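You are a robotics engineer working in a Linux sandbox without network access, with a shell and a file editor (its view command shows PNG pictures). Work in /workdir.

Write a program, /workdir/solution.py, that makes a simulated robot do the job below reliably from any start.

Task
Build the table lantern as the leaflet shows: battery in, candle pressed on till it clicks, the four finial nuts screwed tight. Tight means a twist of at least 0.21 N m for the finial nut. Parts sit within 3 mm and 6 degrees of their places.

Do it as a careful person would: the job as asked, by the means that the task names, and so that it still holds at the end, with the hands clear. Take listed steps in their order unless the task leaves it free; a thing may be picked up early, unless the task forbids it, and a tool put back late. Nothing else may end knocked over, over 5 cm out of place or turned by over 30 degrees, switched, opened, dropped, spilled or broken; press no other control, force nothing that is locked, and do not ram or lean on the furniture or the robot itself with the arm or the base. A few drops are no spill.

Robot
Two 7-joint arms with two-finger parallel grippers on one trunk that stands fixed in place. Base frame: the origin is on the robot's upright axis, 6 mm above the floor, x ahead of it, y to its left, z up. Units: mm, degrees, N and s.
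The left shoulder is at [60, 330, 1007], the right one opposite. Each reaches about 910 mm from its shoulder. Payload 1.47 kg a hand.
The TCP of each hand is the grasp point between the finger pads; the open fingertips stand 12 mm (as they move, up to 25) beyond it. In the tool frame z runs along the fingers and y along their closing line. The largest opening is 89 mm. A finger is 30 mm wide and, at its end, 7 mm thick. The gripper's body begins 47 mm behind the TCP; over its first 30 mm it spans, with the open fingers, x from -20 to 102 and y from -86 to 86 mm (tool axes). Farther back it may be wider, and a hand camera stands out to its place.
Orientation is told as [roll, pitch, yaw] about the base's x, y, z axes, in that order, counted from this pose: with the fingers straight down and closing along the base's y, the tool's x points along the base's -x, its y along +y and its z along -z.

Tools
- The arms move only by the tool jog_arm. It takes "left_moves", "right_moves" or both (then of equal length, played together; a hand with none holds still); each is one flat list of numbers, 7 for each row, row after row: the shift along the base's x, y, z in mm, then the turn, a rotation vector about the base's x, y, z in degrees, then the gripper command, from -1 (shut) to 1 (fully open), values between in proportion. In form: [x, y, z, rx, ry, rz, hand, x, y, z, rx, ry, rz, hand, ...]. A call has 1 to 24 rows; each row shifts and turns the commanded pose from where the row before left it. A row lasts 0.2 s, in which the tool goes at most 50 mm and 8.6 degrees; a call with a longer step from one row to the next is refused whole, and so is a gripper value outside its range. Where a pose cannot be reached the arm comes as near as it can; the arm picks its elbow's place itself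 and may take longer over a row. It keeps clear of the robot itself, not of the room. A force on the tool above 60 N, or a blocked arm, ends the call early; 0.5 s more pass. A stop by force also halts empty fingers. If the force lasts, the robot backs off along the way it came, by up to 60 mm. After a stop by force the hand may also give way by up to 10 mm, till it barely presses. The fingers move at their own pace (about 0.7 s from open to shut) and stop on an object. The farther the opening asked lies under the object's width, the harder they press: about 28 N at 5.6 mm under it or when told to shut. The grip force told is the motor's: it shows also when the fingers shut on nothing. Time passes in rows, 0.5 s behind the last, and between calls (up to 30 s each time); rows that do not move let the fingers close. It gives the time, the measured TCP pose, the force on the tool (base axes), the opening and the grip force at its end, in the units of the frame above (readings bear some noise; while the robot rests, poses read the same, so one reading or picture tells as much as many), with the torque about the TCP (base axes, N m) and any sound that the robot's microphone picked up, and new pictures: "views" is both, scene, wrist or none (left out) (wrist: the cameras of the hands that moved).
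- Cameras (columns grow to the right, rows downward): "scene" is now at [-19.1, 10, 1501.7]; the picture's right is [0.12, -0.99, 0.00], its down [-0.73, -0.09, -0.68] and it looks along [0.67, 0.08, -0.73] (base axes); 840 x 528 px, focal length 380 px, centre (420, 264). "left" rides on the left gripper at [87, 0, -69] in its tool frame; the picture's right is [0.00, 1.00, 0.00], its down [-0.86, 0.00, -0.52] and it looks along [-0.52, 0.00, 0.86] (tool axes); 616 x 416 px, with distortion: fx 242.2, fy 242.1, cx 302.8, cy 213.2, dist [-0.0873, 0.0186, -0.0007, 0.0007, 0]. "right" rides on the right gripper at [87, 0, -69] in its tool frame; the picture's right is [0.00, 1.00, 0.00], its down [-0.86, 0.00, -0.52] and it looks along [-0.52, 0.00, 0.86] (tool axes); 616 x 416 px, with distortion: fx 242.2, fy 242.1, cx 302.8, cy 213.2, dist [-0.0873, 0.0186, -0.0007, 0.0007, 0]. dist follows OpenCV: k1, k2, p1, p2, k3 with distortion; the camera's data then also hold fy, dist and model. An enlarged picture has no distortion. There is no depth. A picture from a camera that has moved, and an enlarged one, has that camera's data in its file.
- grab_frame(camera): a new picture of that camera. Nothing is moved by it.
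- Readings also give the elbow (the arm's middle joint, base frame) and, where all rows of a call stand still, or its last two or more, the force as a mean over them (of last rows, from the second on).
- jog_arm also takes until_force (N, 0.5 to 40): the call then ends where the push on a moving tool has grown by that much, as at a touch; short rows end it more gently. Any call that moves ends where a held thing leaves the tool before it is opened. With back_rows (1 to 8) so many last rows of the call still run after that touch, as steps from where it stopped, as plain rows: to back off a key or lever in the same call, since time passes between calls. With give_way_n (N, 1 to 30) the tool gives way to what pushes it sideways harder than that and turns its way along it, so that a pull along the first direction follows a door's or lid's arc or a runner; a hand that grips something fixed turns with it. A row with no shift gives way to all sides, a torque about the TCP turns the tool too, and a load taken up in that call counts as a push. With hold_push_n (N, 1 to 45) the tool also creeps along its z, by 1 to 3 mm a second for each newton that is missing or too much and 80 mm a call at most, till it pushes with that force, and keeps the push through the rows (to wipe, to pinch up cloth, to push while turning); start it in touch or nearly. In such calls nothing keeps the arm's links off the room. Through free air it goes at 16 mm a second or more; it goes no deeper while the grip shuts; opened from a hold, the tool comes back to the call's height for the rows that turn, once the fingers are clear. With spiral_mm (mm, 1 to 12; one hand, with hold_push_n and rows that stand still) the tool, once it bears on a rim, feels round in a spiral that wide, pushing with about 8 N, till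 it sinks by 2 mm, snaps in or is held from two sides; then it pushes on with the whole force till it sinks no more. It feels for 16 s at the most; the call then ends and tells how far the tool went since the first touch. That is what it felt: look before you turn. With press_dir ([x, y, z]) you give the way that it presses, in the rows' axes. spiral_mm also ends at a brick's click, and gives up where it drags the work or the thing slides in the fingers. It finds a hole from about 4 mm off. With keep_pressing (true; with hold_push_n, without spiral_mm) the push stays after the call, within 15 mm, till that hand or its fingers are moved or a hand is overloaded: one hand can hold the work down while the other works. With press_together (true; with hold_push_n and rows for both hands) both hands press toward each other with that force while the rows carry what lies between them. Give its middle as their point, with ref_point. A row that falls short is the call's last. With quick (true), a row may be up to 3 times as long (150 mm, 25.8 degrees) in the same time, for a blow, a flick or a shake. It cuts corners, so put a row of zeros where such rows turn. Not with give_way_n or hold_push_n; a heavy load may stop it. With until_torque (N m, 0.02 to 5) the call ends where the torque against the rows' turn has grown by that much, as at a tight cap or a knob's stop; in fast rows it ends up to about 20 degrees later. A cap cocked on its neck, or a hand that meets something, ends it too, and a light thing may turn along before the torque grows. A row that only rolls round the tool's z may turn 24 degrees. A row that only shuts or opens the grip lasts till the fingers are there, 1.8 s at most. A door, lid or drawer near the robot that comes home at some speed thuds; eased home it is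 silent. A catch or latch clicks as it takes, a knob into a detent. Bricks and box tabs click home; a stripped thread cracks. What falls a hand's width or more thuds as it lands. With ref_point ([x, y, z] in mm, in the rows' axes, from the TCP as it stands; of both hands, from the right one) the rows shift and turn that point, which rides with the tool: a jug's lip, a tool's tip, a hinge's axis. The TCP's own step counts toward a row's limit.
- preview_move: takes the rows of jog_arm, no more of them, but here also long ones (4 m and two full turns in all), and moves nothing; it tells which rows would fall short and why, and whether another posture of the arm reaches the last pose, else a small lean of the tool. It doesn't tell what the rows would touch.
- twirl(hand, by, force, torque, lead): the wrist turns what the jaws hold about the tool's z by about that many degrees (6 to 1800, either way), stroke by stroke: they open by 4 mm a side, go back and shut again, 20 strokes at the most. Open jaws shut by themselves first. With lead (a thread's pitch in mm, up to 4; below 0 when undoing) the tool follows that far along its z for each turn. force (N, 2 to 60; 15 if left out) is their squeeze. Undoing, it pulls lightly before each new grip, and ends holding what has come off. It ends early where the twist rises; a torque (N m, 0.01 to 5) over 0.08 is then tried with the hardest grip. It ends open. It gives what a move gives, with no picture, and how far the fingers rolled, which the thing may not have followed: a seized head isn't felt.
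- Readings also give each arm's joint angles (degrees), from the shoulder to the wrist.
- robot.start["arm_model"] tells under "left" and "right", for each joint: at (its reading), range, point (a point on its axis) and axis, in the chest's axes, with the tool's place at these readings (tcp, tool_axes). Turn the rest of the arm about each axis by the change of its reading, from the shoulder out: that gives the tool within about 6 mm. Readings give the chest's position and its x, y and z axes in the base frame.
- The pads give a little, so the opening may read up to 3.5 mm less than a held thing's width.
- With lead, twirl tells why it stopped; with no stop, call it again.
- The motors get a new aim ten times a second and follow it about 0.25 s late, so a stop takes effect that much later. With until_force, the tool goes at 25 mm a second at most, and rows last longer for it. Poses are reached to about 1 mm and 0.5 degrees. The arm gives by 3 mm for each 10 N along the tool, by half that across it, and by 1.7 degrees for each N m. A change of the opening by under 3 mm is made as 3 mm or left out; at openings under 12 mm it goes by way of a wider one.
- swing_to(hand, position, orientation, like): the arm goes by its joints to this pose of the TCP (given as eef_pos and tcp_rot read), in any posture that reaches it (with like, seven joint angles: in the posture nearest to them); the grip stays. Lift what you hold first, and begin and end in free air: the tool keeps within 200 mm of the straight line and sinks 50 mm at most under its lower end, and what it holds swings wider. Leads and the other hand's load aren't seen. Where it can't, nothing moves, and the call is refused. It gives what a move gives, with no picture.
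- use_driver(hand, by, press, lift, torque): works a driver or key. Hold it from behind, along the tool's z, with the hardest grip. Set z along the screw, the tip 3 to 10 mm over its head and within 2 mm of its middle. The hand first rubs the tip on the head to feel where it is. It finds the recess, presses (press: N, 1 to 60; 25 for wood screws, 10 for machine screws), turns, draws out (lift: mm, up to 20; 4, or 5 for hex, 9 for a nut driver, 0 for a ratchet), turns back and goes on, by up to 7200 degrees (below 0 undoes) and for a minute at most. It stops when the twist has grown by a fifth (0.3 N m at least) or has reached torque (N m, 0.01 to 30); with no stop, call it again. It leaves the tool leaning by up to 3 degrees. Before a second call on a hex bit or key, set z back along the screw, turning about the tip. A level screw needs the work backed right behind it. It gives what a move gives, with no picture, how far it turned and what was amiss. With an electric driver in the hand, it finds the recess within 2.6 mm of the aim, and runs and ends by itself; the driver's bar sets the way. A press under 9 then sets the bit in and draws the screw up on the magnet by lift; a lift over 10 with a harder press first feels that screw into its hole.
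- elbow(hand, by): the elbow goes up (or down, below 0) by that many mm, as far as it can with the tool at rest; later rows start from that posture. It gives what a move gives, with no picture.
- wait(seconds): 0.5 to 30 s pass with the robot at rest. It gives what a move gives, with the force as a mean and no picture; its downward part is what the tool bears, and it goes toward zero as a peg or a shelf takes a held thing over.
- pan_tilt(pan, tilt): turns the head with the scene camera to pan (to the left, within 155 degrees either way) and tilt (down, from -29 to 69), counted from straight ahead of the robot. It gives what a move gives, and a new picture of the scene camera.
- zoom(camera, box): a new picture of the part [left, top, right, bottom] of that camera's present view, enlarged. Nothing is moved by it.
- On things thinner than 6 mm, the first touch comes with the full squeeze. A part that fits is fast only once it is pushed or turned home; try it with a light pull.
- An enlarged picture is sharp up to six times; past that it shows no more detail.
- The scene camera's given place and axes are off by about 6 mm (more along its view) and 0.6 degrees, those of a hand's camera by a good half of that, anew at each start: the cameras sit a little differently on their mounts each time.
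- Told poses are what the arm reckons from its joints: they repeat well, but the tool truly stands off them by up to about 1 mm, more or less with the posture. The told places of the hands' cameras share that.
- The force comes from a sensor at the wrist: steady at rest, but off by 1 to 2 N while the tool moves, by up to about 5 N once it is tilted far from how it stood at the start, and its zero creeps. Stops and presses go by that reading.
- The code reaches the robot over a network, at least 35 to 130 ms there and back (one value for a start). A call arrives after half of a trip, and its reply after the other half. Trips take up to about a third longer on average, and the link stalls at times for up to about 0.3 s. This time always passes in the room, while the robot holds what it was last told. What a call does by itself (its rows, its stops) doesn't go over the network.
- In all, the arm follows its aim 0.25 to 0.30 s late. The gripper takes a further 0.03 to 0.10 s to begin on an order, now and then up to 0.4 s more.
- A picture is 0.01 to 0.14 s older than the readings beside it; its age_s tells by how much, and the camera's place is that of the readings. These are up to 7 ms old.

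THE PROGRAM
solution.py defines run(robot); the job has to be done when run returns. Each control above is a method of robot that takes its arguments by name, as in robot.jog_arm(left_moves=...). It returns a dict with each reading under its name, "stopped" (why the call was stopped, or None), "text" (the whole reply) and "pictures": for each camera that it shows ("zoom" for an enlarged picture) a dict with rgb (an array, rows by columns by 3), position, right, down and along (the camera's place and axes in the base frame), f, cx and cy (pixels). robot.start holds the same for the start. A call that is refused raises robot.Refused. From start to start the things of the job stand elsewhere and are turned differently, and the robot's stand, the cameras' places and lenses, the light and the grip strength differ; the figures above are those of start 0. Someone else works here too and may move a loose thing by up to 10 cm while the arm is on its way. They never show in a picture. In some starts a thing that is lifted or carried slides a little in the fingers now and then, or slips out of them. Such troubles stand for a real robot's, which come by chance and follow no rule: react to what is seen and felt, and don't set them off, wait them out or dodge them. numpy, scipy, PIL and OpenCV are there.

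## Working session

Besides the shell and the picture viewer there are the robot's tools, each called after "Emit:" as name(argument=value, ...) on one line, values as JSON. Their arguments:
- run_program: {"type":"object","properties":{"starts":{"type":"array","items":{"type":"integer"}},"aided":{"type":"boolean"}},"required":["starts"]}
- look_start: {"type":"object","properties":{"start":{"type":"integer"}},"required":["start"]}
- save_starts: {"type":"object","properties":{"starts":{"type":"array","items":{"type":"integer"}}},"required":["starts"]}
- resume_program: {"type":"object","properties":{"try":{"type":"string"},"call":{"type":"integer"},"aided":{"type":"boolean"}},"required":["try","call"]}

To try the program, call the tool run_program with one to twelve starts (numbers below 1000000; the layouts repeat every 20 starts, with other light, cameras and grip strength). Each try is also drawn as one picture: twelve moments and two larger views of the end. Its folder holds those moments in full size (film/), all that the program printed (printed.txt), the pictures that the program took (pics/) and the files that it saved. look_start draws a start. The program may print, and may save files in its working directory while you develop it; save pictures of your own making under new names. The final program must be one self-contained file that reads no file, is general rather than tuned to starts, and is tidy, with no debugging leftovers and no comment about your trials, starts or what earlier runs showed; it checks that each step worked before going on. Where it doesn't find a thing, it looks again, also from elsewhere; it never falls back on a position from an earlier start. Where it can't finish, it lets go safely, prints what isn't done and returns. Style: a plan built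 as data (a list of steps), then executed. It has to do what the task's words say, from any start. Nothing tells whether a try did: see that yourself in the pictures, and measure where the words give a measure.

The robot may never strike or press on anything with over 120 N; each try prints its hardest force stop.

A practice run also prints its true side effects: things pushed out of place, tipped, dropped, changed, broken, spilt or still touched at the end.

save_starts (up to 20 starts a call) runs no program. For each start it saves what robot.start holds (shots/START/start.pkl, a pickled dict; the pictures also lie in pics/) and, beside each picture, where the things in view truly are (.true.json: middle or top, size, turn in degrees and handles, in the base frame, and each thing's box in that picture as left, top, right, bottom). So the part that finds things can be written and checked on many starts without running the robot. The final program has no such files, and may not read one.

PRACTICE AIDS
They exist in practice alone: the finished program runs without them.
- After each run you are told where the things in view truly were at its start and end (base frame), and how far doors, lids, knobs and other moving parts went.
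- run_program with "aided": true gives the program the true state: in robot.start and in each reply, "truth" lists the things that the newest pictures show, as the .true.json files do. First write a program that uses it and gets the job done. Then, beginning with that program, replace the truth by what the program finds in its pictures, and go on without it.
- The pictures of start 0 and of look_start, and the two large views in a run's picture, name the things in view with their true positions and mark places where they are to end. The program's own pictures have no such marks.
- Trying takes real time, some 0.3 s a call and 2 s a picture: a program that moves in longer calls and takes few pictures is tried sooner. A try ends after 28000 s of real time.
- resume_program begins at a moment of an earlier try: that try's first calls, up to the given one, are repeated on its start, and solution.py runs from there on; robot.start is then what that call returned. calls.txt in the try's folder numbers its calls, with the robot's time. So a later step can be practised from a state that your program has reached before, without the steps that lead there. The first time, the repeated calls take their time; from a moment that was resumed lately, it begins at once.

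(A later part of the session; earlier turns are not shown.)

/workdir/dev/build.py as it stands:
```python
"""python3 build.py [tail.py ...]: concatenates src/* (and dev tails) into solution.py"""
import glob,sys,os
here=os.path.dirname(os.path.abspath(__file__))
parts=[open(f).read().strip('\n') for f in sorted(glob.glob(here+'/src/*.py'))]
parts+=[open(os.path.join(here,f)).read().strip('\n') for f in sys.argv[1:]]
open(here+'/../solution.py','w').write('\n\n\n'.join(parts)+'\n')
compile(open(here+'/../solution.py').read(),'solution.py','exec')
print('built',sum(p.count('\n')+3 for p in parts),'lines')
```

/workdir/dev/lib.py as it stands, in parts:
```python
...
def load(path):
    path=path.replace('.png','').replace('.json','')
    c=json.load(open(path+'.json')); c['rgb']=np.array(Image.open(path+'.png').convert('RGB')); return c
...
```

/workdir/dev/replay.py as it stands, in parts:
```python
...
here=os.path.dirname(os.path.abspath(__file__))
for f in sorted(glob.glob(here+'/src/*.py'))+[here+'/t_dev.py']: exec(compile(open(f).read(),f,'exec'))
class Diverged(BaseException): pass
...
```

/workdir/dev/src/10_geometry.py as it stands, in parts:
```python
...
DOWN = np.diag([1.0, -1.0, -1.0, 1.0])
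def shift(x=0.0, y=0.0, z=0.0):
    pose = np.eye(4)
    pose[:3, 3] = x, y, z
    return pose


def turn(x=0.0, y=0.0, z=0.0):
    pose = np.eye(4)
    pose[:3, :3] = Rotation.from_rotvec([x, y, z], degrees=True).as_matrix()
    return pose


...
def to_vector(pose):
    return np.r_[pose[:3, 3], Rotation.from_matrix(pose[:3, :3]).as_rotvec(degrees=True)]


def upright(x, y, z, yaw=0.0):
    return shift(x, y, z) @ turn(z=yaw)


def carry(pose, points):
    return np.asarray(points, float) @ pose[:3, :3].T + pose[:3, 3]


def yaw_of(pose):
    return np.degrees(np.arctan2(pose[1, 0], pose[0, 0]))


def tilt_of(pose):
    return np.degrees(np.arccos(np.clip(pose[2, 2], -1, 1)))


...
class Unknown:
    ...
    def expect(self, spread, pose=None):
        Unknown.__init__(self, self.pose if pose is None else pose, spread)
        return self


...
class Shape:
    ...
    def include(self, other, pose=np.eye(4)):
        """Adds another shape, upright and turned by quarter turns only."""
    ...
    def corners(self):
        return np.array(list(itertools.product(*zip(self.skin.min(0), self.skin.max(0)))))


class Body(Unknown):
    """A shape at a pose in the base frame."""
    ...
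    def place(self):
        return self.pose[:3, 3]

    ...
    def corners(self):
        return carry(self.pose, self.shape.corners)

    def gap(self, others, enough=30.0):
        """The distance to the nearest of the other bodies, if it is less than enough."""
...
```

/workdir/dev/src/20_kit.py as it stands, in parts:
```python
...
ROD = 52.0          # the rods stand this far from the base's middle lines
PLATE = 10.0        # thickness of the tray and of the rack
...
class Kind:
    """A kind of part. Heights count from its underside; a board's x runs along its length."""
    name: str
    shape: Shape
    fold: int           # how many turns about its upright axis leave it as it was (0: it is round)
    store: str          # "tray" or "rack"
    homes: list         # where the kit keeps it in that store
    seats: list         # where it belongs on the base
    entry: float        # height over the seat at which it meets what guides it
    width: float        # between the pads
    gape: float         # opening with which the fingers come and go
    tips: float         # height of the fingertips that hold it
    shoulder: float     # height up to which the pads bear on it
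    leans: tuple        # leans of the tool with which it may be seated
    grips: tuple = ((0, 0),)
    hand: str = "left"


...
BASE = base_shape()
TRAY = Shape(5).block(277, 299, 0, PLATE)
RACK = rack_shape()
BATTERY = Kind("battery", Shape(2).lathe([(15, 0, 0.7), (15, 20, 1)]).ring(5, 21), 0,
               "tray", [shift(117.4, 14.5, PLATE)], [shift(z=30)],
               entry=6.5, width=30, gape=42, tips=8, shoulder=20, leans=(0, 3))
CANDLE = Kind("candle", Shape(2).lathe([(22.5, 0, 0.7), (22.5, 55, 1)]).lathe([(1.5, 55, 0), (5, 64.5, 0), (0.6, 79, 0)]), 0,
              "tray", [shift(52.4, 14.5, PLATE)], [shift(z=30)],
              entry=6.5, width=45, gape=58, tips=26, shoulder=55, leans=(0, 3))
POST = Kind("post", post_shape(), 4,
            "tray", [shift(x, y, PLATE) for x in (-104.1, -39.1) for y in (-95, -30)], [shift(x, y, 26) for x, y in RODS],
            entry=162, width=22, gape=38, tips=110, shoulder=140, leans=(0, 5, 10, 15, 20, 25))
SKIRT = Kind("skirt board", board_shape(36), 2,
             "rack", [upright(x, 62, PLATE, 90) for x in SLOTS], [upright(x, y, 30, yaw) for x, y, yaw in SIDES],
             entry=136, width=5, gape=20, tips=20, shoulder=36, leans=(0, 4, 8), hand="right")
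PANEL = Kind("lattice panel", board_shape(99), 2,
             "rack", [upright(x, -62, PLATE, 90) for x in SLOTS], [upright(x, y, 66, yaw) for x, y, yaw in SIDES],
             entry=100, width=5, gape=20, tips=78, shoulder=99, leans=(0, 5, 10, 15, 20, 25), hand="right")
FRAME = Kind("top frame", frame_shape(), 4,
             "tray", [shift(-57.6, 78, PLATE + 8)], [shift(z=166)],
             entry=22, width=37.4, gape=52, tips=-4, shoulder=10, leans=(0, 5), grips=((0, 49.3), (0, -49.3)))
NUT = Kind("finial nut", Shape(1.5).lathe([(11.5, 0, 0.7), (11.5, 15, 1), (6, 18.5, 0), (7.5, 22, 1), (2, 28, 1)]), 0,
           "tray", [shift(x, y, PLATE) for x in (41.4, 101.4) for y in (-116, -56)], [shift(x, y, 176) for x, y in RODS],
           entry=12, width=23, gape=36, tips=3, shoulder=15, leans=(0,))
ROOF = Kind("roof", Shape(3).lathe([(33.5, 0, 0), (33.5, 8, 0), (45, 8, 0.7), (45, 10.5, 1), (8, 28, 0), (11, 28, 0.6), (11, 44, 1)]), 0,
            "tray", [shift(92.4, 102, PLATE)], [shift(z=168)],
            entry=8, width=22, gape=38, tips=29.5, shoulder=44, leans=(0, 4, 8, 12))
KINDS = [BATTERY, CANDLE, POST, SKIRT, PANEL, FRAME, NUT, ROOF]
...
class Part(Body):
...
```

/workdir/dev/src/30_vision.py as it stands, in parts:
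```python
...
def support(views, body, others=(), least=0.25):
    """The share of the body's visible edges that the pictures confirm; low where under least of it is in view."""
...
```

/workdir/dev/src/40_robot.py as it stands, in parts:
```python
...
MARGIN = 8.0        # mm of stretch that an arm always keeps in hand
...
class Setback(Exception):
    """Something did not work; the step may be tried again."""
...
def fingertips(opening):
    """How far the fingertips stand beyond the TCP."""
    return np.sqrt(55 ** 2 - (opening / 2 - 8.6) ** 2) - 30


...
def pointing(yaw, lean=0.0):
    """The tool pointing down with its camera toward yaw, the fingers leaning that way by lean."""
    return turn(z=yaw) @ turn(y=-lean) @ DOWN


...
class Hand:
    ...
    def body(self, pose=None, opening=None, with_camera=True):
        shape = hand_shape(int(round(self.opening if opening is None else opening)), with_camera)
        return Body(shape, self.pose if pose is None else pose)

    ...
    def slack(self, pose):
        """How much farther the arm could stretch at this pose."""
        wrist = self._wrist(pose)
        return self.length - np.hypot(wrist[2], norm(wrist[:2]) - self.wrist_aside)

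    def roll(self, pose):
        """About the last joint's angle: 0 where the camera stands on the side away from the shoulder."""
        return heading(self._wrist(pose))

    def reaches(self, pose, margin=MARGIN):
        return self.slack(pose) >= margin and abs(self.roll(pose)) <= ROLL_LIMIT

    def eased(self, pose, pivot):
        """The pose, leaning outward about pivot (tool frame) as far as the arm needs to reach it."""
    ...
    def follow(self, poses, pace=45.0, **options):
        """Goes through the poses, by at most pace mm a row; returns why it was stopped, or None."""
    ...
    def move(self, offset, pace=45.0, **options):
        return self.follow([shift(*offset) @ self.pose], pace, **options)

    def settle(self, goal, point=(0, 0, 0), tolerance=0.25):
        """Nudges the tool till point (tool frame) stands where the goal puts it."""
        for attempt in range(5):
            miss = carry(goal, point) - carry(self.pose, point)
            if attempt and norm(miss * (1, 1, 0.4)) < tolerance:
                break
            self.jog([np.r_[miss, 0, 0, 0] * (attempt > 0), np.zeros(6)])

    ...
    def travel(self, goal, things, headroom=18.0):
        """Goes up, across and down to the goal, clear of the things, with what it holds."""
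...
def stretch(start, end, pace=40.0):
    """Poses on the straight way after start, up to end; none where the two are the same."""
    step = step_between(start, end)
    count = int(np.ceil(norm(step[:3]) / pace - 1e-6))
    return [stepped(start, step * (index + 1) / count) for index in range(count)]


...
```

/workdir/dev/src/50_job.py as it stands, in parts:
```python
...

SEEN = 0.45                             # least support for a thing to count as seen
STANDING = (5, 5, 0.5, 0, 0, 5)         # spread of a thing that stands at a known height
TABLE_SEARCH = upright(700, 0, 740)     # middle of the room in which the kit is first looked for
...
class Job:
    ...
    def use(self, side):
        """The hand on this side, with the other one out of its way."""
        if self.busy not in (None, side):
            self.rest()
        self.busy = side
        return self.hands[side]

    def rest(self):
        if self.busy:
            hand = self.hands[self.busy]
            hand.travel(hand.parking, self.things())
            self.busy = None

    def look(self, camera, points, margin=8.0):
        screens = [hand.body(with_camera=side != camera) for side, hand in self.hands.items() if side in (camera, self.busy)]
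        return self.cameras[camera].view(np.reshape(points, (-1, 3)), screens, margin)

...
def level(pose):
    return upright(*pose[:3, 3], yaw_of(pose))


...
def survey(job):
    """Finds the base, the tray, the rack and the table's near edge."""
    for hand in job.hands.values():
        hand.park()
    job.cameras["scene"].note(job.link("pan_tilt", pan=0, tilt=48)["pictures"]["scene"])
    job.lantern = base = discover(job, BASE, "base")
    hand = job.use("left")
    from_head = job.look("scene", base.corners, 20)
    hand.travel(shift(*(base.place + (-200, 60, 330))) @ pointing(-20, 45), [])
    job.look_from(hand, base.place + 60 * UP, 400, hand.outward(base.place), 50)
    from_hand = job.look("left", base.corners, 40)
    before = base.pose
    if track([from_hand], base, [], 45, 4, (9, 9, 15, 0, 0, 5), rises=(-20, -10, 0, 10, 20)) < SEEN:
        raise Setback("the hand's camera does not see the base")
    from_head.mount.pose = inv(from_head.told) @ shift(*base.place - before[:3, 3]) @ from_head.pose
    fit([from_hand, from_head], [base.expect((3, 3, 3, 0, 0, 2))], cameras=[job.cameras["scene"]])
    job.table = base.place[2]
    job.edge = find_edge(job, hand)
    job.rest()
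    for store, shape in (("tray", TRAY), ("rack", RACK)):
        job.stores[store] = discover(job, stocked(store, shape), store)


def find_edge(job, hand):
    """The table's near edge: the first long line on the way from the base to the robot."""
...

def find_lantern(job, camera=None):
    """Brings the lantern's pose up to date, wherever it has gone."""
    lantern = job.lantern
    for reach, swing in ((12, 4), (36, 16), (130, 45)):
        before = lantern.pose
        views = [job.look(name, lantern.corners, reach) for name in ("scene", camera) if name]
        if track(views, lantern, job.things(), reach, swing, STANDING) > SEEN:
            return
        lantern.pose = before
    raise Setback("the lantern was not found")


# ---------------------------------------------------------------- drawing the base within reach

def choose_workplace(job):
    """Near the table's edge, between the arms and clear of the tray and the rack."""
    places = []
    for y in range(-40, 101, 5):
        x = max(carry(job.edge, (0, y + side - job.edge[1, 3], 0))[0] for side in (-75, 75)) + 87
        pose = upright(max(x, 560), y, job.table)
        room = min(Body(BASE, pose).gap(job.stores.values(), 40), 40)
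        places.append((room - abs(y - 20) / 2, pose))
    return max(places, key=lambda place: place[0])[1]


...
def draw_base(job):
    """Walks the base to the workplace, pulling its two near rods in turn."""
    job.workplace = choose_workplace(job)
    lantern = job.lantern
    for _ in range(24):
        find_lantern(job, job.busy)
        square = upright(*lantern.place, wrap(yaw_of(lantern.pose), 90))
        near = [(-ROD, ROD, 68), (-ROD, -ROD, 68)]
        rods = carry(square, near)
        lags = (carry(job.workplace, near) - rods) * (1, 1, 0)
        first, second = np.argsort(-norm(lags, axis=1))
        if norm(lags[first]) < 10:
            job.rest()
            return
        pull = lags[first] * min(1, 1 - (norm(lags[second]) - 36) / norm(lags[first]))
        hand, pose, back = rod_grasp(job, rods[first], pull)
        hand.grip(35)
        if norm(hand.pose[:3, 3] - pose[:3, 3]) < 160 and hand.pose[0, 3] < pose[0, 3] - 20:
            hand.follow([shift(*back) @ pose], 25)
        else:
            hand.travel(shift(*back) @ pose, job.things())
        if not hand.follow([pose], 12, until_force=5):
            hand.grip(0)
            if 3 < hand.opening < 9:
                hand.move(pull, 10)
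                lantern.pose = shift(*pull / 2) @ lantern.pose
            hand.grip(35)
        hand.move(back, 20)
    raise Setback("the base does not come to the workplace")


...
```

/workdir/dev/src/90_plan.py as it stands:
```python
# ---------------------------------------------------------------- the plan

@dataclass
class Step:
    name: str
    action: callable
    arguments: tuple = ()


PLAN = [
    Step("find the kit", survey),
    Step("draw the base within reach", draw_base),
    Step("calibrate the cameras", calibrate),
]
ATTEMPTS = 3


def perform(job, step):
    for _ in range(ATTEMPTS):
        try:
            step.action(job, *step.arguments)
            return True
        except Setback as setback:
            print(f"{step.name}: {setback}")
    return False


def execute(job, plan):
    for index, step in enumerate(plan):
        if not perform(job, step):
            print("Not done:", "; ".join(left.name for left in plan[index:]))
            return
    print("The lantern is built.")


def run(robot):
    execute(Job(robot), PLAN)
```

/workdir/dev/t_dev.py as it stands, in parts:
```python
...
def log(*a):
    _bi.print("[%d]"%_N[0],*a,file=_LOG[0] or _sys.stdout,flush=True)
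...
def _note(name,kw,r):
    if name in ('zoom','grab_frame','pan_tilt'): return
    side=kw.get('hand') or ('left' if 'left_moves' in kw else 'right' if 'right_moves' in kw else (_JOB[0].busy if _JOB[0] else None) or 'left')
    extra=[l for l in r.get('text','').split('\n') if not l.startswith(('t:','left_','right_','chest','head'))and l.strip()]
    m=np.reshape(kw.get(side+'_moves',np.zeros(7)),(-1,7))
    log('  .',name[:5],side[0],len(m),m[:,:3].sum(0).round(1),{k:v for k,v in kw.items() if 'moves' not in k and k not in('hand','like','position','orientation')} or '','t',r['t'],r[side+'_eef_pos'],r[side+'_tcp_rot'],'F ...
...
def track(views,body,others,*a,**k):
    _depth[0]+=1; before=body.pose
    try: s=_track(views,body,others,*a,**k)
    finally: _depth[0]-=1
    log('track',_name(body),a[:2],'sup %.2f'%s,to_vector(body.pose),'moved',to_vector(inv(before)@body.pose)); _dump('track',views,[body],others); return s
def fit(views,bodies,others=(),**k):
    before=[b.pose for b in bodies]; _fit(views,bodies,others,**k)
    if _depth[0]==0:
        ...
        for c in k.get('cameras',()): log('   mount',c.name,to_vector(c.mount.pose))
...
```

```bash
cd /workdir; grep -v '  \. ' runs/012_start0/log.txt | cut -c1-200; grep '  \. ' runs/012_start0/log.txt | sed -n '7,16p' | cut -c1-330
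```

```text
[0] STEP 0 find the kit t 0.0 cpu 1 real 0
[5] track body (12, 6) sup 0.51 [746.56  23.15 733.88   0.     0.     8.69] moved [ 4.29 -2.82 -6.12  0.    0.    2.69]
[10] track lantern (45, 4) sup 0.73 [766.42  25.96 726.73   0.     0.     9.28] moved [20.05 -0.22 -7.15  0.    0.    0.59]
[10] fit lantern sup [0.73 0.81] [766.44  25.97 726.74   0.     0.     9.18] moved [ 0.03  0.    0.01  0.    0.   -0.1 ]
[10]    mount scene [ 8.67  3.37  3.5   0.63 -0.62  0.1 ]
[16] track body (12, 6) sup 0.74 [650.83 304.31 726.03  -0.    -0.    15.36] moved [-2.1  -2.68 -0.71 -0.   -0.   -2.64]
[18] track body (12, 6) sup 0.70 [ 686.39 -223.69  727.89   -0.     -0.     10.07] moved [-1.    3.08  1.15 -0.   -0.   -1.93]
[18] STEP 1 draw the base within reach t 29.7 cpu 15 real 41
[19] track lantern (12, 4) sup 0.80 [766.43  25.97 726.77   0.     0.     9.14] moved [-0.01  0.    0.03 -0.    0.   -0.04]
[28] track lantern (12, 4) sup 0.40 [734.22  16.81 726.35  -0.     0.     2.  ] moved [-7.15 -6.96 -0.42 -0.    0.   -7.14]
[30] track lantern (36, 16) sup 0.70 [733.95  17.05 726.8    0.     0.    -3.58] moved [ -7.37  -6.68   0.03  -0.    -0.   -12.73]
[38] track lantern (12, 4) sup 0.43 [707.22  24.56 727.45   0.     0.     4.75] moved [-6.09  8.55  0.64 -0.   -0.    8.33]
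[40] track lantern (36, 16) sup 0.63 [708.76  21.99 727.61   0.     0.     7.54] moved [-4.4   6.09  0.8   0.   -0.   11.13]
[48] track lantern (12, 4) sup 0.34 [673.34   9.83 727.41  -0.     0.     1.14] moved [-11.97  -9.61  -0.19  -0.    -0.    -6.41]
[50] track lantern (36, 16) sup 0.68 [674.79  12.03 727.02   0.     0.    -4.47] moved [-10.25  -7.62  -0.58   0.     0.   -12.01]
[58] track lantern (12, 4) sup 0.38 [647.06  17.93 725.94   0.     0.     0.91] moved [-6.28  6.81 -1.08 -0.    0.    5.38]
[60] track lantern (36, 16) sup 0.59 [648.59  17.88 727.34   0.     0.     7.2 ] moved [-4.76  6.88  0.32  0.    0.   11.67]
[68] track lantern (12, 4) sup 0.38 [614.09   8.63 727.19   0.     0.    -0.34] moved [-10.99  -7.32  -0.15   0.     0.    -7.54]
[70] track lantern (36, 16) sup 0.66 [614.23   9.48 727.19   0.     0.    -4.43] moved [-10.74  -6.49  -0.16   0.    -0.   -11.63]
[78] track lantern (12, 4) sup 0.55 [592.31  13.72 726.94   0.     0.     4.82] moved [-5.28  5.52 -0.25  0.    0.    9.24]
[86] track lantern (12, 4) sup 0.59 [584.77  13.04 727.08   0.     0.     1.62] moved [-1.31 -0.81  0.14  0.    0.   -3.2 ]
[87] STEP 2 calibrate the cameras t 123.9 cpu 25 real 120
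[103] fit lantern sup [0.69 0.69 0.68 0.69] [583.16  13.91 732.66   0.     0.     1.36] moved [-1.58  0.92  5.58  0.   -0.   -0.26]
[103]    mount left [-0.6  -0.08 -5.64 -0.03  0.18  0.45]
[106] track body (16, 2) sup 0.74 [649.51 303.77 732.55   0.     0.    15.05] moved [-1.41 -0.16 -0.11  0.    0.   -0.31]
[123] fit lantern sup [0.78 0.72 0.75 0.74] [583.58  14.18 733.43   0.     0.     1.35] moved [ 0.42  0.25  0.76  0.   -0.   -0.01]
[123]    mount right [ 1.14  0.84 -1.97 -0.25 -0.03  0.61]
[126] track body (16, 2) sup 0.77 [ 684.8  -223.4   733.63    0.      0.      9.83] moved [-1.51  0.57  0.2   0.    0.   -0.24]
[130] fit lantern sup [0.69 0.8  0.69] [583.58  14.18 733.43   0.     0.     1.35] moved [ 0. -0.  0.  0. -0.  0.]
[130] fit body sup [0.67 0.68 0.  ] [649.51 303.77 732.55   0.     0.    15.05] moved [ 0.  0.  0. -0. -0. -0.]
[130] fit body sup [0.65 0.   0.67] [ 684.8  -223.4   733.63    0.      0.      9.83] moved [ 0.  0.  0.  0. -0.  0.]
[130]    mount scene [ 0.95 -2.4  -0.46  0.47 -0.21  0.18]
[130] fit lantern sup [0.69 0.68 0.66 0.67] [583.28  13.94 733.19   0.     0.     1.37] moved [-0.31 -0.23 -0.24  0.   -0.    0.02]
[130] fit body sup [0.77 0.84 0.58 0.31] [649.75 304.46 733.83  -0.    -0.    15.08] moved [ 0.41  0.6   1.29 -0.   -0.    0.03]
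[130] fit body sup [0.67 0.65 0.62 0.51] [ 684.43 -223.06  733.58   -0.     -0.      9.83] moved [-0.31  0.4  -0.05 -0.   -0.   -0.  ]
[130]    mount left [-0.81  0.36 -5.79  0.04  0.19  0.44]
[130]    mount right [ 1.11  1.42 -1.49 -0.18 -0.04  0.57]
[130]    mount scene [ 4.68 -0.4  -1.38  0.59 -0.44  0.29]
[130] SAY The lantern is built.
[130] END t 182.5 cpu 33 real 172
[12]   . wait l 1 [0. 0. 0.] {'seconds': 0.5} t 26.1 [567.6, 12.7, 1016.5] [0.1, 10.1, 179.7] F [0.4, -0.2, 0.5] w 88.7 
[14]   . jog_a l 14 [-177.6  487.3   80.4]  t 29.7 [389.5, 500.9, 1096.0] [0.0, 0.0, -152.7] F [0.4, 0.0, 0.0] w 88.7 left joints allow a turn about the tool's z of: [180.0, -240.0]
[20]   . jog_a l 1 [0. 0. 0.]  t 39.3 [389.5, 499.9, 1096.4] [-0.1, 0.0, -152.8] F [0.0, -0.1, -0.2] w 34.9 left joints allow a turn about the tool's z of: [180.0, -240.0]
[21]   . jog_a l 20 [ 270.  -533.5 -281.9]  t 44.0 [660.0, -34.2, 813.5] [-0.4, 61.8, 179.8] F [0.4, -2.2, 4.4] w 34.9 left joints allow a turn about the tool's z of: [320.0, -180.0]
[22]   . jog_a l 5 [ 54.5   0.6 -14. ] {'until_force': 5} t 46.9 [714.2, -33.0, 800.5] [0.3, 62.1, -179.9] F [0.2, -2.1, 4.7] w 34.9 left joints allow a turn about the tool's z of: [310.0, -170.0]
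[23]   . jog_a l 1 [0. 0. 0.]  t 48.0 [714.1, -33.3, 800.4] [0.2, 62.1, -180.0] F [0.2, -3.2, 4.6] w 5.6 left joints allow a turn about the tool's z of: [310.0, -170.0]
[24]   . jog_a l 6 [-52.5  -2.3   0. ]  t 49.8 [664.0, -31.7, 797.4] [-0.1, 62.0, -179.8] F [3.1, -0.3, 4.6] w 5.6 left joints allow a turn about the tool's z of: [360.0, -180.0]
[25]   . jog_a l 1 [0. 0. 0.]  t 50.9 [661.9, -35.5, 800.5] [-0.1, 62.0, 179.8] F [0.5, -2.2, 4.5] w 34.9 left joints allow a turn about the tool's z of: [360.0, -180.0]
[26]   . jog_a l 3 [-55.   0.  15.]  t 52.1 [607.4, -35.5, 816.0] [0.1, 62.0, 179.8] F [0.6, -2.3, 4.8] w 34.9 left joints allow a turn about the tool's z of: [360.0, -270.0]
[31]   . jog_a l 5 [ 14.1 107.7  -1.5]  t 55.5 [621.3, 72.3, 813.2] [0.0, 62.1, -179.8] F [0.3, -2.3, 4.5] w 34.9 left joints allow a turn about the tool's z of: [330.0, -180.0]
```

```bash
cd /workdir/dev; python3 - <<'EOF'
p='src/50_job.py'; s=open(p).read()
s=s.replace('''SEEN = 0.45                             # least support for a thing to count as seen
''','''SEEN, CLEARLY_SEEN = 0.45, 0.6          # least support for a thing to count as seen
''')
a=s.index('def find_lantern('); b=s.index('# ---------------------------------------------------------------- drawing the base')
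s=s[:a]+'''def find_lantern(job, camera=None):
    """Brings the lantern's pose up to date, wherever it has gone."""
    lantern, before, trials = job.lantern, job.lantern.pose, []
    for reach, swing in ((12, 6), (36, 18), (130, 45)):
        lantern.pose = before
        views = [job.look(name, lantern.corners, reach) for name in ("scene", camera) if name]
        trials.append((track(views, lantern, job.things(), reach, swing, STANDING), lantern.pose))
        if trials[-1][0] > CLEARLY_SEEN:
            break
    share, lantern.pose = max(trials, key=lambda trial: trial[0])
    if share < SEEN:
        lantern.pose = before
        raise Setback("the lantern was not found")


'''+s[b:]
s=s.replace('''    lantern = job.lantern
    for _ in range(24):''','''    lantern, height = job.lantern, 70
    for _ in range(24):''')
s=s.replace("near = [(-ROD, ROD, 68), (-ROD, -ROD, 68)]","near = [(-ROD, ROD, height), (-ROD, -ROD, height)]")
s=s.replace('''        if not hand.follow([pose], 12, until_force=5):
            hand.grip(0)
            if 3 < hand.opening < 9:
                hand.move(pull, 10)
                lantern.pose = shift(*pull / 2) @ lantern.pose
            hand.grip(35)
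''','''        if hand.follow([pose], 12, until_force=5):
            height = min(height + 4, 82)
        else:
            hand.grip(0)
            if 3 < hand.opening < 9:
                hand.move(pull, 10)
                swing = TRAIL * np.cross(rods[first] - lantern.place, pull)[2]
                lantern.pose = shift(*rods[first] + pull) @ turn(z=swing) @ shift(*-rods[first]) @ lantern.pose
            hand.grip(35)
''')
s=s.replace('''def choose_workplace(job):''','''TRAIL = 0.0042      # degrees by which the base swings round for each mm of pull and mm of lever


def choose_workplace(job):''')
s=s.replace("for side in (-75, 75)) + 87","for side in (-75, 75)) + 82")
s=s.replace('''    job.edge = find_edge(job, hand)
    job.rest()
''','''    job.edge = find_edge(job, hand)
    job.rest()
''')
open(p,'w').write(s)
p='t_dev.py'; s=open(p).read()
s=s.replace("('t:','left_','right_','chest','head')","('t:','left_','right_','chest','head','left joints','right joints')")
open(p,'w').write(s)
p='src/90_plan.py'; s=open(p).read()
s=s.replace('''    Step("calibrate the cameras", calibrate),
''','''    Step("calibrate the cameras", calibrate),
    Step("battery in", mount, (BATTERY, 0, set_home)),
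    Step("candle pressed on", mount, (CANDLE, 0, click_home)),
    *(Step(f"post {index + 1}", mount, (POST, index, set_home)) for index in range(4)),
    *(Step(f"skirt board {index + 1}", mount, (SKIRT, index, set_home)) for index in range(4)),
    *(Step(f"lattice panel {index + 1}", mount, (PANEL, index, set_home)) for index in range(4)),
    Step("top frame", mount, (FRAME, 0, set_home)),
    *(Step(f"finial nut {index + 1} tight", mount, (NUT, index, screw_home)) for index in range(4)),
    Step("roof", mount, (ROOF, 0, set_home)),
    Step("hands clear", Job.rest),
''')
open(p,'w').write(s)
p='src/20_kit.py'; s=open(p).read()
s=s.replace('''leans=(0, 4, 8), hand="right")''','''leans=(0, 4, 8), grips=((12, 0),), fall=40, hand="right")''')
s=s.replace('''    hand: str = "left"
''','''    fall: float = 0     # how far it may slide down by itself where the hand cannot follow
    hand: str = "left"
''')
open(p,'w').write(s)
EOF
cat > src/60_take.py <<'EOF'
# ---------------------------------------------------------------- choosing a grip and taking a part

@dataclass
class Way:
    """How a part is handled: its pose in the tool frame, and how it is turned when taken and when put."""
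    hold: np.ndarray
    take: np.ndarray
    put: np.ndarray = None
    fall: float = 0.0


def hold_for(kind, grip, lean):
    middle = (kind.tips + kind.shoulder) / 2
    depth = (middle - kind.tips - 16 * np.sin(np.radians(lean))) / np.cos(np.radians(lean))
    return inv(shift(*grip, middle) @ pointing(0, lean) @ shift(z=depth - fingertips(kind.width)))


def turns_of(kind):
    return [turn(z=angle) for angle in range(0, 360, 360 // (kind.fold or 12))]


def merit(job, part, tool, rise=0.0):
    """How well the part's hand can stand at this pose and rise from it; None where it cannot."""
    hand, things = job.hands[part.kind.hand], job.things(part)
    top = shift(z=rise) @ tool
    if not (hand.reaches(tool) and hand.reaches(top)):
        return None
    room = hand.body(shift(z=8) @ tool, part.kind.gape).gap(things, 10)
    if room < 4 or hand.body(tool, part.kind.gape).gap(things, 2) < 1.2:
        return None
    return 3 * room + min(hand.slack(tool), hand.slack(top), 25) - abs(hand.roll(tool)) / 10


def best_of(options):
    """The option of the highest merit among (merit, option) pairs, or None."""
    return max((pair for pair in options if pair[0] is not None), key=lambda pair: pair[0], default=(None, None))[1]


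def best_take(job, part, hold, pose):
    """Boards sit loosely in their slots, so the hand may tip them a little toward itself."""
    for tips in ((0,), (-3, 3), (-6, 6)) if part.kind.store == "rack" else ((0,),):
        takes = [spin @ turn(x=tip) for spin in turns_of(part.kind) for tip in tips]
        take = best_of((merit(job, part, pose @ take @ inv(hold), 12), take) for take in takes)
        if take is not None:
            return take
    return None


def best_put(job, part, hold, seat):
    kind, hand = part.kind, job.hands[part.kind.hand]
    for fall in np.arange(0, kind.fall + 1, 5):
        tools = [(job.lantern.pose @ seat @ put @ shift(z=fall + 3 * (fall > 0)) @ inv(hold), put) for put in turns_of(kind)]
        put = best_of((merit(job, part, shift(z=-3 * (fall > 0)) @ tool, kind.entry + 6 - fall), put) for tool, put in tools)
        if put is not None:
            return put, fall + 3 * (fall > 0)
    return None, 0


def plan_way(job, part, seat, pose):
    """A way to take the part at this pose and to seat it, or None."""
    for lean, grip in itertools.product(part.kind.leans, part.kind.grips):
        hold = hold_for(part.kind, grip, lean)
        put, fall = best_put(job, part, hold, seat)
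        take = None if put is None else best_take(job, part, hold, pose)
        if take is not None:
            return Way(hold, take, put, fall)
    return None


def free_spots(job, part):
    """Empty places in the part's store, the nearest first."""
    kind, store = part.kind, job.stores[part.kind.store]
    spots = [store.pose @ home for home in kind.homes]
    if kind.store == "tray":
        inset = TRAY.corners[-1, :2] - kind.shape.corners[-1, :2] - 4
        spots += [store.pose @ shift(x, y, PLATE) for x in np.arange(-inset[0], inset[0], 12) for y in np.arange(-inset[1], inset[1], 12)]
    others = [other for other in job.loose if other is not part]
    for spot in sorted(spots, key=lambda spot: norm(spot[:3, 3] - part.place)):
        if Body(kind.shape, spot).gap(others, 9) >= 8:
            yield spot


def plan_nearer(job, part, seat):
    """A way to take the part with a leaning hand and to stand it where it can be gripped for its seat."""
    for lean, grip in itertools.product(range(0, 31, 5), part.kind.grips):
        hold = hold_for(part.kind, grip, lean)
        take = best_take(job, part, hold, level(part.pose))
        for spot in free_spots(job, part) if take is not None else ():
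            put = best_of((merit(job, part, spot @ put @ inv(hold), 12), put) for put in turns_of(part.kind))
            hand = job.hands[part.kind.hand]
            if put is not None and hand.slack(spot @ inv(hold_for(part.kind, grip, 0))) > MARGIN + 12 and plan_way(job, part, seat, spot):
                return Way(hold, take, spot @ put)
    raise Setback(f"no grip was found for the {part.kind.name}")


def sight_loose(job, hand, part):
    """Looks at a waiting part from above; tells whether it is about where it was thought to be."""
    kind, before = part.kind, part.pose
    view = job.look(hand.side, part.corners, 10)
    spread = (4, 4, 0.4, 3 * (kind.store == "rack"), 0, 5 * (kind.fold > 0))
    part.pose = level(before)
    if track([view], part, job.things(), 8, 5 * (kind.fold > 0), spread) > SEEN:
        return True
    part.pose = before
    return False


def take(job, part, way):
    """Picks the part up."""
    kind, hand = part.kind, job.use(part.kind.hand)
    over = shift(z=kind.shape.corners[-1, 2] - kind.tips + 20)
    hand.grip(kind.gape)
    hand.travel(hand.eased(level(part.pose) @ way.take @ over @ inv(way.hold), way.hold[:3, 3]), job.things())
    job.link("wait", seconds=0.5)
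    if not sight_loose(job, hand, part):
        raise Setback(f"the {kind.name} is not where it was")
    pose = level(part.pose) @ way.take
    tool = pose @ inv(way.hold)
    if hand.follow([pose @ over @ shift(z=-14) @ inv(way.hold), tool], 5, until_force=5):
        hand.move(over[:3, 3])
        raise Setback(f"the fingers met something above the {kind.name}")
    hand.settle(tool, tolerance=0.5)
    hand.grip(0)
    if not kind.width - 4 < hand.opening < kind.width + 2:
        hand.grip(kind.gape)
        hand.move(over[:3, 3])
        raise Setback(f"the fingers did not close on the {kind.name}")
    job.loose.remove(part)
    hand.load, hand.hold = part, inv(hand.pose) @ pose
    hand.hold[1, 3] = way.hold[1, 3]
    hand.move(14 * pose[:3, 2], 5)


def let_go(hand):
    part, hand.load = hand.load, None
    hand.grip(part.kind.gape)
    return part


def stand_down(job, hand, spot):
    """Stands the held part on a free spot."""
    hand.travel(hand.eased(shift(z=16) @ spot @ inv(hand.hold), hand.hold[:3, 3]), job.things())
    hand.follow([shift(z=2) @ spot @ inv(hand.hold)], 4, until_force=4)
    hand.move((0, 0, -5), 1, until_force=3)
    part = let_go(hand)
    part.pose = upright(*part.place[:2], spot[2, 3], yaw_of(part.pose))
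    job.loose.insert(0, part)


def fetch(job, kind, seat):
    """Takes a part of this kind in a grip that suits the seat; returns the way."""
    for _ in range(3):
        parts = [part for part in job.loose if part.kind is kind]
        for part in parts:
            way = plan_way(job, part, seat, level(part.pose))
            if way:
                take(job, part, way)
                return way
        way = plan_nearer(job, parts[0], seat)
        take(job, parts[0], way)
        stand_down(job, job.hands[kind.hand], way.put)
    raise Setback(f"the {kind.name} stays out of reach")
EOF
cat > src/70_seat.py <<'EOF'
# ---------------------------------------------------------------- seating a part

def sight_load(job, hand, seat, close):
    """Measures the held part and the lantern in the same two pictures."""
    part, lantern = hand.load, job.lantern
    job.link("wait", seconds=0.5)
    part.pose = hand.pose @ hand.hold
    mouth = carry(lantern.pose @ seat @ shift(z=part.kind.entry), part.shape.corners[::2])
    points = np.r_[part.corners[::2] if close else part.corners, mouth]
    views = [job.look(hand.side, points, 14), job.look("scene", np.r_[part.corners, mouth], 30)]
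    views[1].sag.expect((0.7, 0.7, 0.7, 0, 0, 0))
    free = 0.3 if close else 1.0
    part.expect(free * np.array([2, 2, 2, 1.5, 1.5, 1.5 * (part.kind.fold > 0)]))
    lantern.expect((1, 1, 0.6, 0, 0, 0.4))
    fit(views, [part, lantern], job.loose, slack=1.5 if close else 3)
    hand.hold = inv(hand.pose) @ part.pose


def height_over(job, part, seat):
    return (inv(job.lantern.pose @ seat) @ part.pose)[2, 3]


def start_in(job, hand, seat):
    """Brings the held part over its seat and a little way into what guides it."""
    kind = hand.load.kind

    def tool_at(height):
        return job.lantern.pose @ seat @ shift(z=height) @ inv(hand.hold)

    clear = BASE.corners[-1, 2] + 18 - seat[2, 3]
    hand.travel(hand.eased(tool_at(clear), hand.hold[:3, 3]), job.things())
    sight_load(job, hand, seat, close=False)
    way = [hand.eased(tool_at(height), hand.hold[:3, 3]) for height in np.linspace(clear, kind.entry + 10, 5)]
    if hand.follow(way, 5, until_force=5):
        raise Setback(f"the {kind.name} met something on its way down")
    sight_load(job, hand, seat, close=True)
    hand.follow([hand.eased(tool_at(kind.entry + 2.5), hand.hold[:3, 3])], 4)
    hand.settle(tool_at(kind.entry + 2), hand.hold[:3, 3])
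    hand.move((0, 0, -7), 1, until_force=3)
    log("entered", height_over(job, hand.load, seat) - kind.entry, to_vector(inv(job.lantern.pose @ seat) @ hand.load.pose))


def lower(job, hand, seat, fall):
    """Lowers the held part along its guide; returns how high over its seat it is then."""
    far = height_over(job, hand.load, seat) - max(fall, 6)
    if far < 1 or not hand.move((0, 0, -far), 5, until_force=6):
        if not fall:
            hand.move((0, 0, -9), 1, until_force=4)
    log("lowered", to_vector(inv(job.lantern.pose @ seat) @ hand.load.pose))
    return height_over(job, hand.load, seat)


def set_home(job, hand, seat, fall):
    if lower(job, hand, seat, fall) > fall + 2:
        raise Setback(f"the {hand.load.kind.name} does not go down")
    return let_go(hand)


def click_home(job, hand, seat, fall):
    lower(job, hand, seat, fall)
    hand.move((0, 0, -14), 1, until_force=25)
    log("pressed", to_vector(inv(job.lantern.pose @ seat) @ hand.load.pose))
    return let_go(hand)


def screw_home(job, hand, seat, fall):
    part = hand.load
    for _ in range(4):
        reply = job.link("twirl", hand=hand.side, by=1800, force=20, torque=0.27, lead=1.0)
        part.pose = hand.pose @ hand.hold
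        log("twirled", to_vector(inv(job.lantern.pose @ seat) @ part.pose))
        if reply["stopped"]:
            break
    return let_go(hand)


def check_seated(job, hand, part, seat):
    """Looks from above whether the part sits on its seat."""
    lantern = job.lantern
    clear = lantern.place[2] + max(lantern.shape.corners[-1, 2], seat[2, 3] + part.shape.corners[-1, 2]) + 45
    hand.follow([hand.eased(pose, (0, 0, 0)) for pose in stretch(hand.pose, shift(z=max(clear - hand.pose[2, 3], 10)) @ hand.pose)])
    job.link("wait", seconds=0.5)
    part.pose = lantern.pose @ seat
    views = [job.look(name, part.corners, 30) for name in (hand.side, "scene")]
    views[1].sag.expect((0.7, 0.7, 0.7, 0, 0, 0))
    fit(views, [part.expect((1, 1, 3, 1, 1, 2 * (part.kind.fold > 0))), lantern.expect((1, 1, 0.6, 0, 0, 0.4))], slack=3)
    log("seated", part.kind.name, to_vector(inv(lantern.pose @ seat) @ part.pose), support(views, part, [lantern]))


def mount(job, kind, index, finish):
    """Fetches a part, seats it and checks it."""
    seat = kind.seats[index]
    way = fetch(job, kind, seat)
    hand = job.hands[kind.hand]
    start_in(job, hand, seat @ way.put)
    part = finish(job, hand, seat @ way.put, way.fall)
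    check_seated(job, hand, part, seat)
    job.lantern.shape = Shape().include(job.lantern.shape).include(kind.shape, seat)
EOF
cat > o_plan.py <<'EOF'
# offline: plans all grasps on the true layouts
import replay; from replay import *
import pickle,json,time
def make(k,at=(580,20,0)):
    class R: start=pickle.load(open('../shots/%d/start.pkl'%k,'rb'))
    job=Job(R); T={}
    for f in glob.glob('../shots/%d/pics/*.true.json'%k):
        for t in json.load(open(f))['things']: T.setdefault(t['name'],[]).append(t)
    z=T['lantern base'][0]['foot_top_z'][0]; job.table=z; job.lantern=Body(BASE,upright(at[0],at[1],z,at[2]))
    for n,kind in (('top frame',FRAME),('lantern roof',ROOF),('lantern battery',BATTERY)):
        if n in T: t=T[n][0]; tray=upright(*t['centre'][:2],z,t['yaw']+90)@shift(*-kind.homes[0][:2,3]); break
    bs=[(t,62) for t in T.get('skirt board',[])]+[(t,-62) for t in T.get('lattice panel',[])]
    ps=np.array([(turn(z=-(t['yaw']+90))@shift(*t['centre']))[:2,3]-(0,y) for t,y in bs]); yaw=bs[0][0]['yaw']+90
    rack=turn(z=yaw)@shift(ps[:,0].min()+75,ps[:,1].mean(),z)
    job.stores={'tray':Body(TRAY,tray),'rack':Body(RACK,rack)}
    job.loose=[Part(kind,job.stores[kind.store].pose@h) for kind in KINDS for h in kind.homes]
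    return job
if __name__=='__main__':
  for k in map(int,sys.argv[1:]):
    job=make(k); out=[]; t=time.time()
    for kind in KINDS:
        o=kind.name.split()[-1][:4]+':'
        for seat in kind.seats:
            parts=[p for p in job.loose if p.kind is kind]
            for part in parts:
                way=plan_way(job,part,seat,part.pose)
                if way: break
            else:
                part=parts[0]
                try:
                    w=plan_nearer(job,part,seat); o+='N%d(%d)'%(round(tilt_of(w.hold@DOWN)),norm(w.put[:3,3]-part.place)); part.pose=w.put; way=plan_way(job,part,seat,part.pose)
                except Setback as e: o+='FAIL '; way=None
            if way: o+='%d%s%s '%(round(tilt_of(way.hold@DOWN)),'t%d'%round(tilt_of(way.take)) if tilt_of(way.take)>1 else '','f%d'%way.fall if way.fall else '')
            job.loose.remove(part); job.lantern.shape=Shape().include(job.lantern.shape).include(kind.shape,seat)
        out.append(o)
    log(k,' '.join(out),'%.0fs'%(time.time()-t))
EOF
python3 o_plan.py $(seq 0 19)
```

```text
[0] 0 batt:0  cand:0  post:10 0 0 0  boar:0f13 0f13 0f13 0f13  pane:5 0 0 0t3  fram:0  nut:0 0 0 N5(21)0  roof:0  1s
[0] 1 batt:0  cand:0  post:15 0 0 0  boar:0f13 0f13 0f13 0f13  pane:5 0 0 0  fram:0  nut:0 0 0 0  roof:0  1s
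[0] 2 batt:0  cand:0  post:10 0 0 0  boar:0f13 0f13 0f13 0f13  pane:5 0 0 0t3  fram:0  nut:0 0 0 0  roof:0  1s
[0] 3 batt:3  cand:0  post:10 0 0 0  boar:0f13 0f13 0f13 0f13  pane:5 0 0 0  fram:0  nut:0 0 0 0  roof:4  1s
[0] 4 batt:3  cand:0  post:10 0 0 0  boar:0f13 0f13 0f13 0f13  pane:5 0 0 0  fram:0  nut:0 0 0 N5(21)0  roof:0  1s
[0] 5 batt:0  cand:0  post:10 0 0 0  boar:0f13 0f13 0f13 0t3f13  pane:5 0 0 0  fram:0  nut:0 0 0 0  roof:0  1s
[0] 6 batt:3  cand:0  post:10 0 0 0  boar:0f13 0f13 0f13 0f13  pane:5 0 0 0  fram:0  nut:0 0 0 0  roof:0  1s
[0] 7 batt:3  cand:0  post:15 0 0 0  boar:0f13 0f13 0f13 0f13  pane:5 0 0 0  fram:0  nut:0 0 N5(32)0 N5(21)0  roof:0  2s
[0] 8 batt:0  cand:0  post:10 0 0 0  boar:0f13 0f13 0f13 0f13  pane:5 0 0 0  fram:0  nut:0 0 0 0  roof:0  1s
[0] 9 batt:3  cand:0  post:10 0 0 0  boar:0f13 0f13 0f13 0f13  pane:5 0 0 0  fram:0  nut:0 0 0 0  roof:0  1s
[0] 10 batt:N5(49)0  cand:0  post:10 0 0 0  boar:0f13 0f13 0f13 0f13  pane:5 0 0 0  fram:0  nut:0 0 0 N5(21)0  roof:4  2s
[0] 11 batt:0  cand:0  post:10 0 0 0  boar:0f13 0f13 0f13 0f13  pane:5 0 0 0  fram:0  nut:0 0 0 0  roof:0  1s
[0] 12 batt:N5(49)0  cand:0  post:10 0 0 0  boar:0f13 0f13 0f13 0f13  pane:5 0 0 0  fram:0  nut:0 0 0 N5(21)0  roof:4  2s
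[0] 13 batt:0  cand:0  post:15 0 0 0  boar:0f13 0f13 0f13 0f13  pane:5 0 0 0  fram:0  nut:0 0 0 N5(21)0  roof:0  1s
[0] 14 batt:0  cand:0  post:10 0 0 0  boar:0f13 0f13 0f13 0f13  pane:5 0 0 0  fram:0  nut:0 0 0 0  roof:0  1s
[0] 15 batt:3  cand:0  post:10 0 0 0  boar:0f13 0f13 0f13 0f13  pane:5 0 0 0  fram:0  nut:0 0 0 0  roof:4  1s
[0] 16 batt:0  cand:0  post:10 0 0 0  boar:0f13 0f13 0f13 0t6f13  pane:5 0 0 0t3  fram:0  nut:0 0 0 0  roof:0  1s
[0] 17 batt:0  cand:0  post:10 0 0 0  boar:0f13 0f13 0f13 0f13  pane:5 0 0 0  fram:0  nut:0 0 0 N5(21)0  roof:0  1s
[0] 18 batt:0  cand:0  post:10 0 0 0  boar:0f13 0f13 0f13 0f13  pane:5 0 0 0t3  fram:0  nut:0 0 0 0  roof:0  1s
[0] 19 batt:0  cand:0  post:10 0 0 0  boar:0f13 0f13 0f13 0f13  pane:5 0 0 0  fram:0  nut:0 0 0 0  roof:0  1s
```

```bash
cd /workdir/dev; echo "ATTEMPTS=1" > c.py; python3 build.py t_dev.py c.py
```

```text
built 1440 lines
```

Emit:
run_program(starts=[1])

```text
start 1: the program ran to its end; ended at 253 s after 164 calls; force stops 0; side effects: lantern battery is still touched; picture: runs/013_start1/film.png
truly, at the start (base frame, mm): lantern base middle [793.0, 23.0, 842.0], turned -98.0 degrees; lantern battery middle [773.0, 326.0, 769.0], turned -91.0 degrees; grooved post middle [617.0, 284.0, 828.0], turned -91.0 degrees; skirt board middle [593.0, -259.0, 776.0], turned -85.0 degrees; lattice panel middle [604.0, -383.0, 808.0], turned -85.0 degrees; grooved post middle [616.0, 219.0, 828.0], turned -91.0 degrees; skirt board middle [643.0, -254.0, 776.0], turned -85.0 degrees; lattice panel middle [654.0, -378.0, 808.0], turned -85.0 degrees; grooved post middle [552.0, 285.0, 828.0], turned -91.0 degrees; skirt board middle [693.0, -250.0, 776.0], turned -85.0 degrees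; lattice panel middle [704.0, -373.0, 808.0], turned -85.0 degrees; grooved post middle [551.0, 220.0, 828.0], turned -91.0 degrees; skirt board middle [742.0, -245.0, 776.0], turned -85.0 degrees; lattice panel middle [754.0, -369.0, 808.0], turned -85.0 degrees; top frame middle [599.0, 392.0, 771.0], turned -91.0 degrees; lantern roof middle [749.0, 414.0, 780.0], turned -91.0 degrees
truly, at the end (base frame, mm): lantern base middle [587.0, 25.0, 842.0], turned -87.0 degrees; lantern battery middle [587.0, 24.0, 794.0], turned -88.0 degrees; grooved post middle [617.0, 284.0, 828.0], turned -91.0 degrees; skirt board middle [593.0, -259.0, 776.0], turned -85.0 degrees; lattice panel middle [604.0, -383.0, 808.0], turned -85.0 degrees; grooved post middle [616.0, 219.0, 828.0], turned -91.0 degrees; skirt board middle [643.0, -254.0, 776.0], turned -85.0 degrees; lattice panel middle [654.0, -378.0, 808.0], turned -85.0 degrees; grooved post middle [552.0, 285.0, 828.0], turned -91.0 degrees; skirt board middle [693.0, -250.0, 776.0], turned -85.0 degrees; lattice panel middle [704.0, -373.0, 808.0], turned -85.0 degrees; grooved post middle [551.0, 220.0, 828.0], turned -91.0 degrees; skirt board middle [742.0, -245.0, 776.0], turned -85.0 degrees; lattice panel middle [754.0, -369.0, 808.0], turned -85.0 degrees; top frame middle [599.0, 392.0, 771.0], turned -91.0 degrees; lantern roof middle [749.0, 414.0, 780.0], turned -91.0 degrees
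battery in: the battery does not go down
Not done: battery in; candle pressed on; post 1; post 2; post 3; post 4; skirt board 1; skirt board 2; skirt board 3; skirt board 4; lattice panel 1;
```

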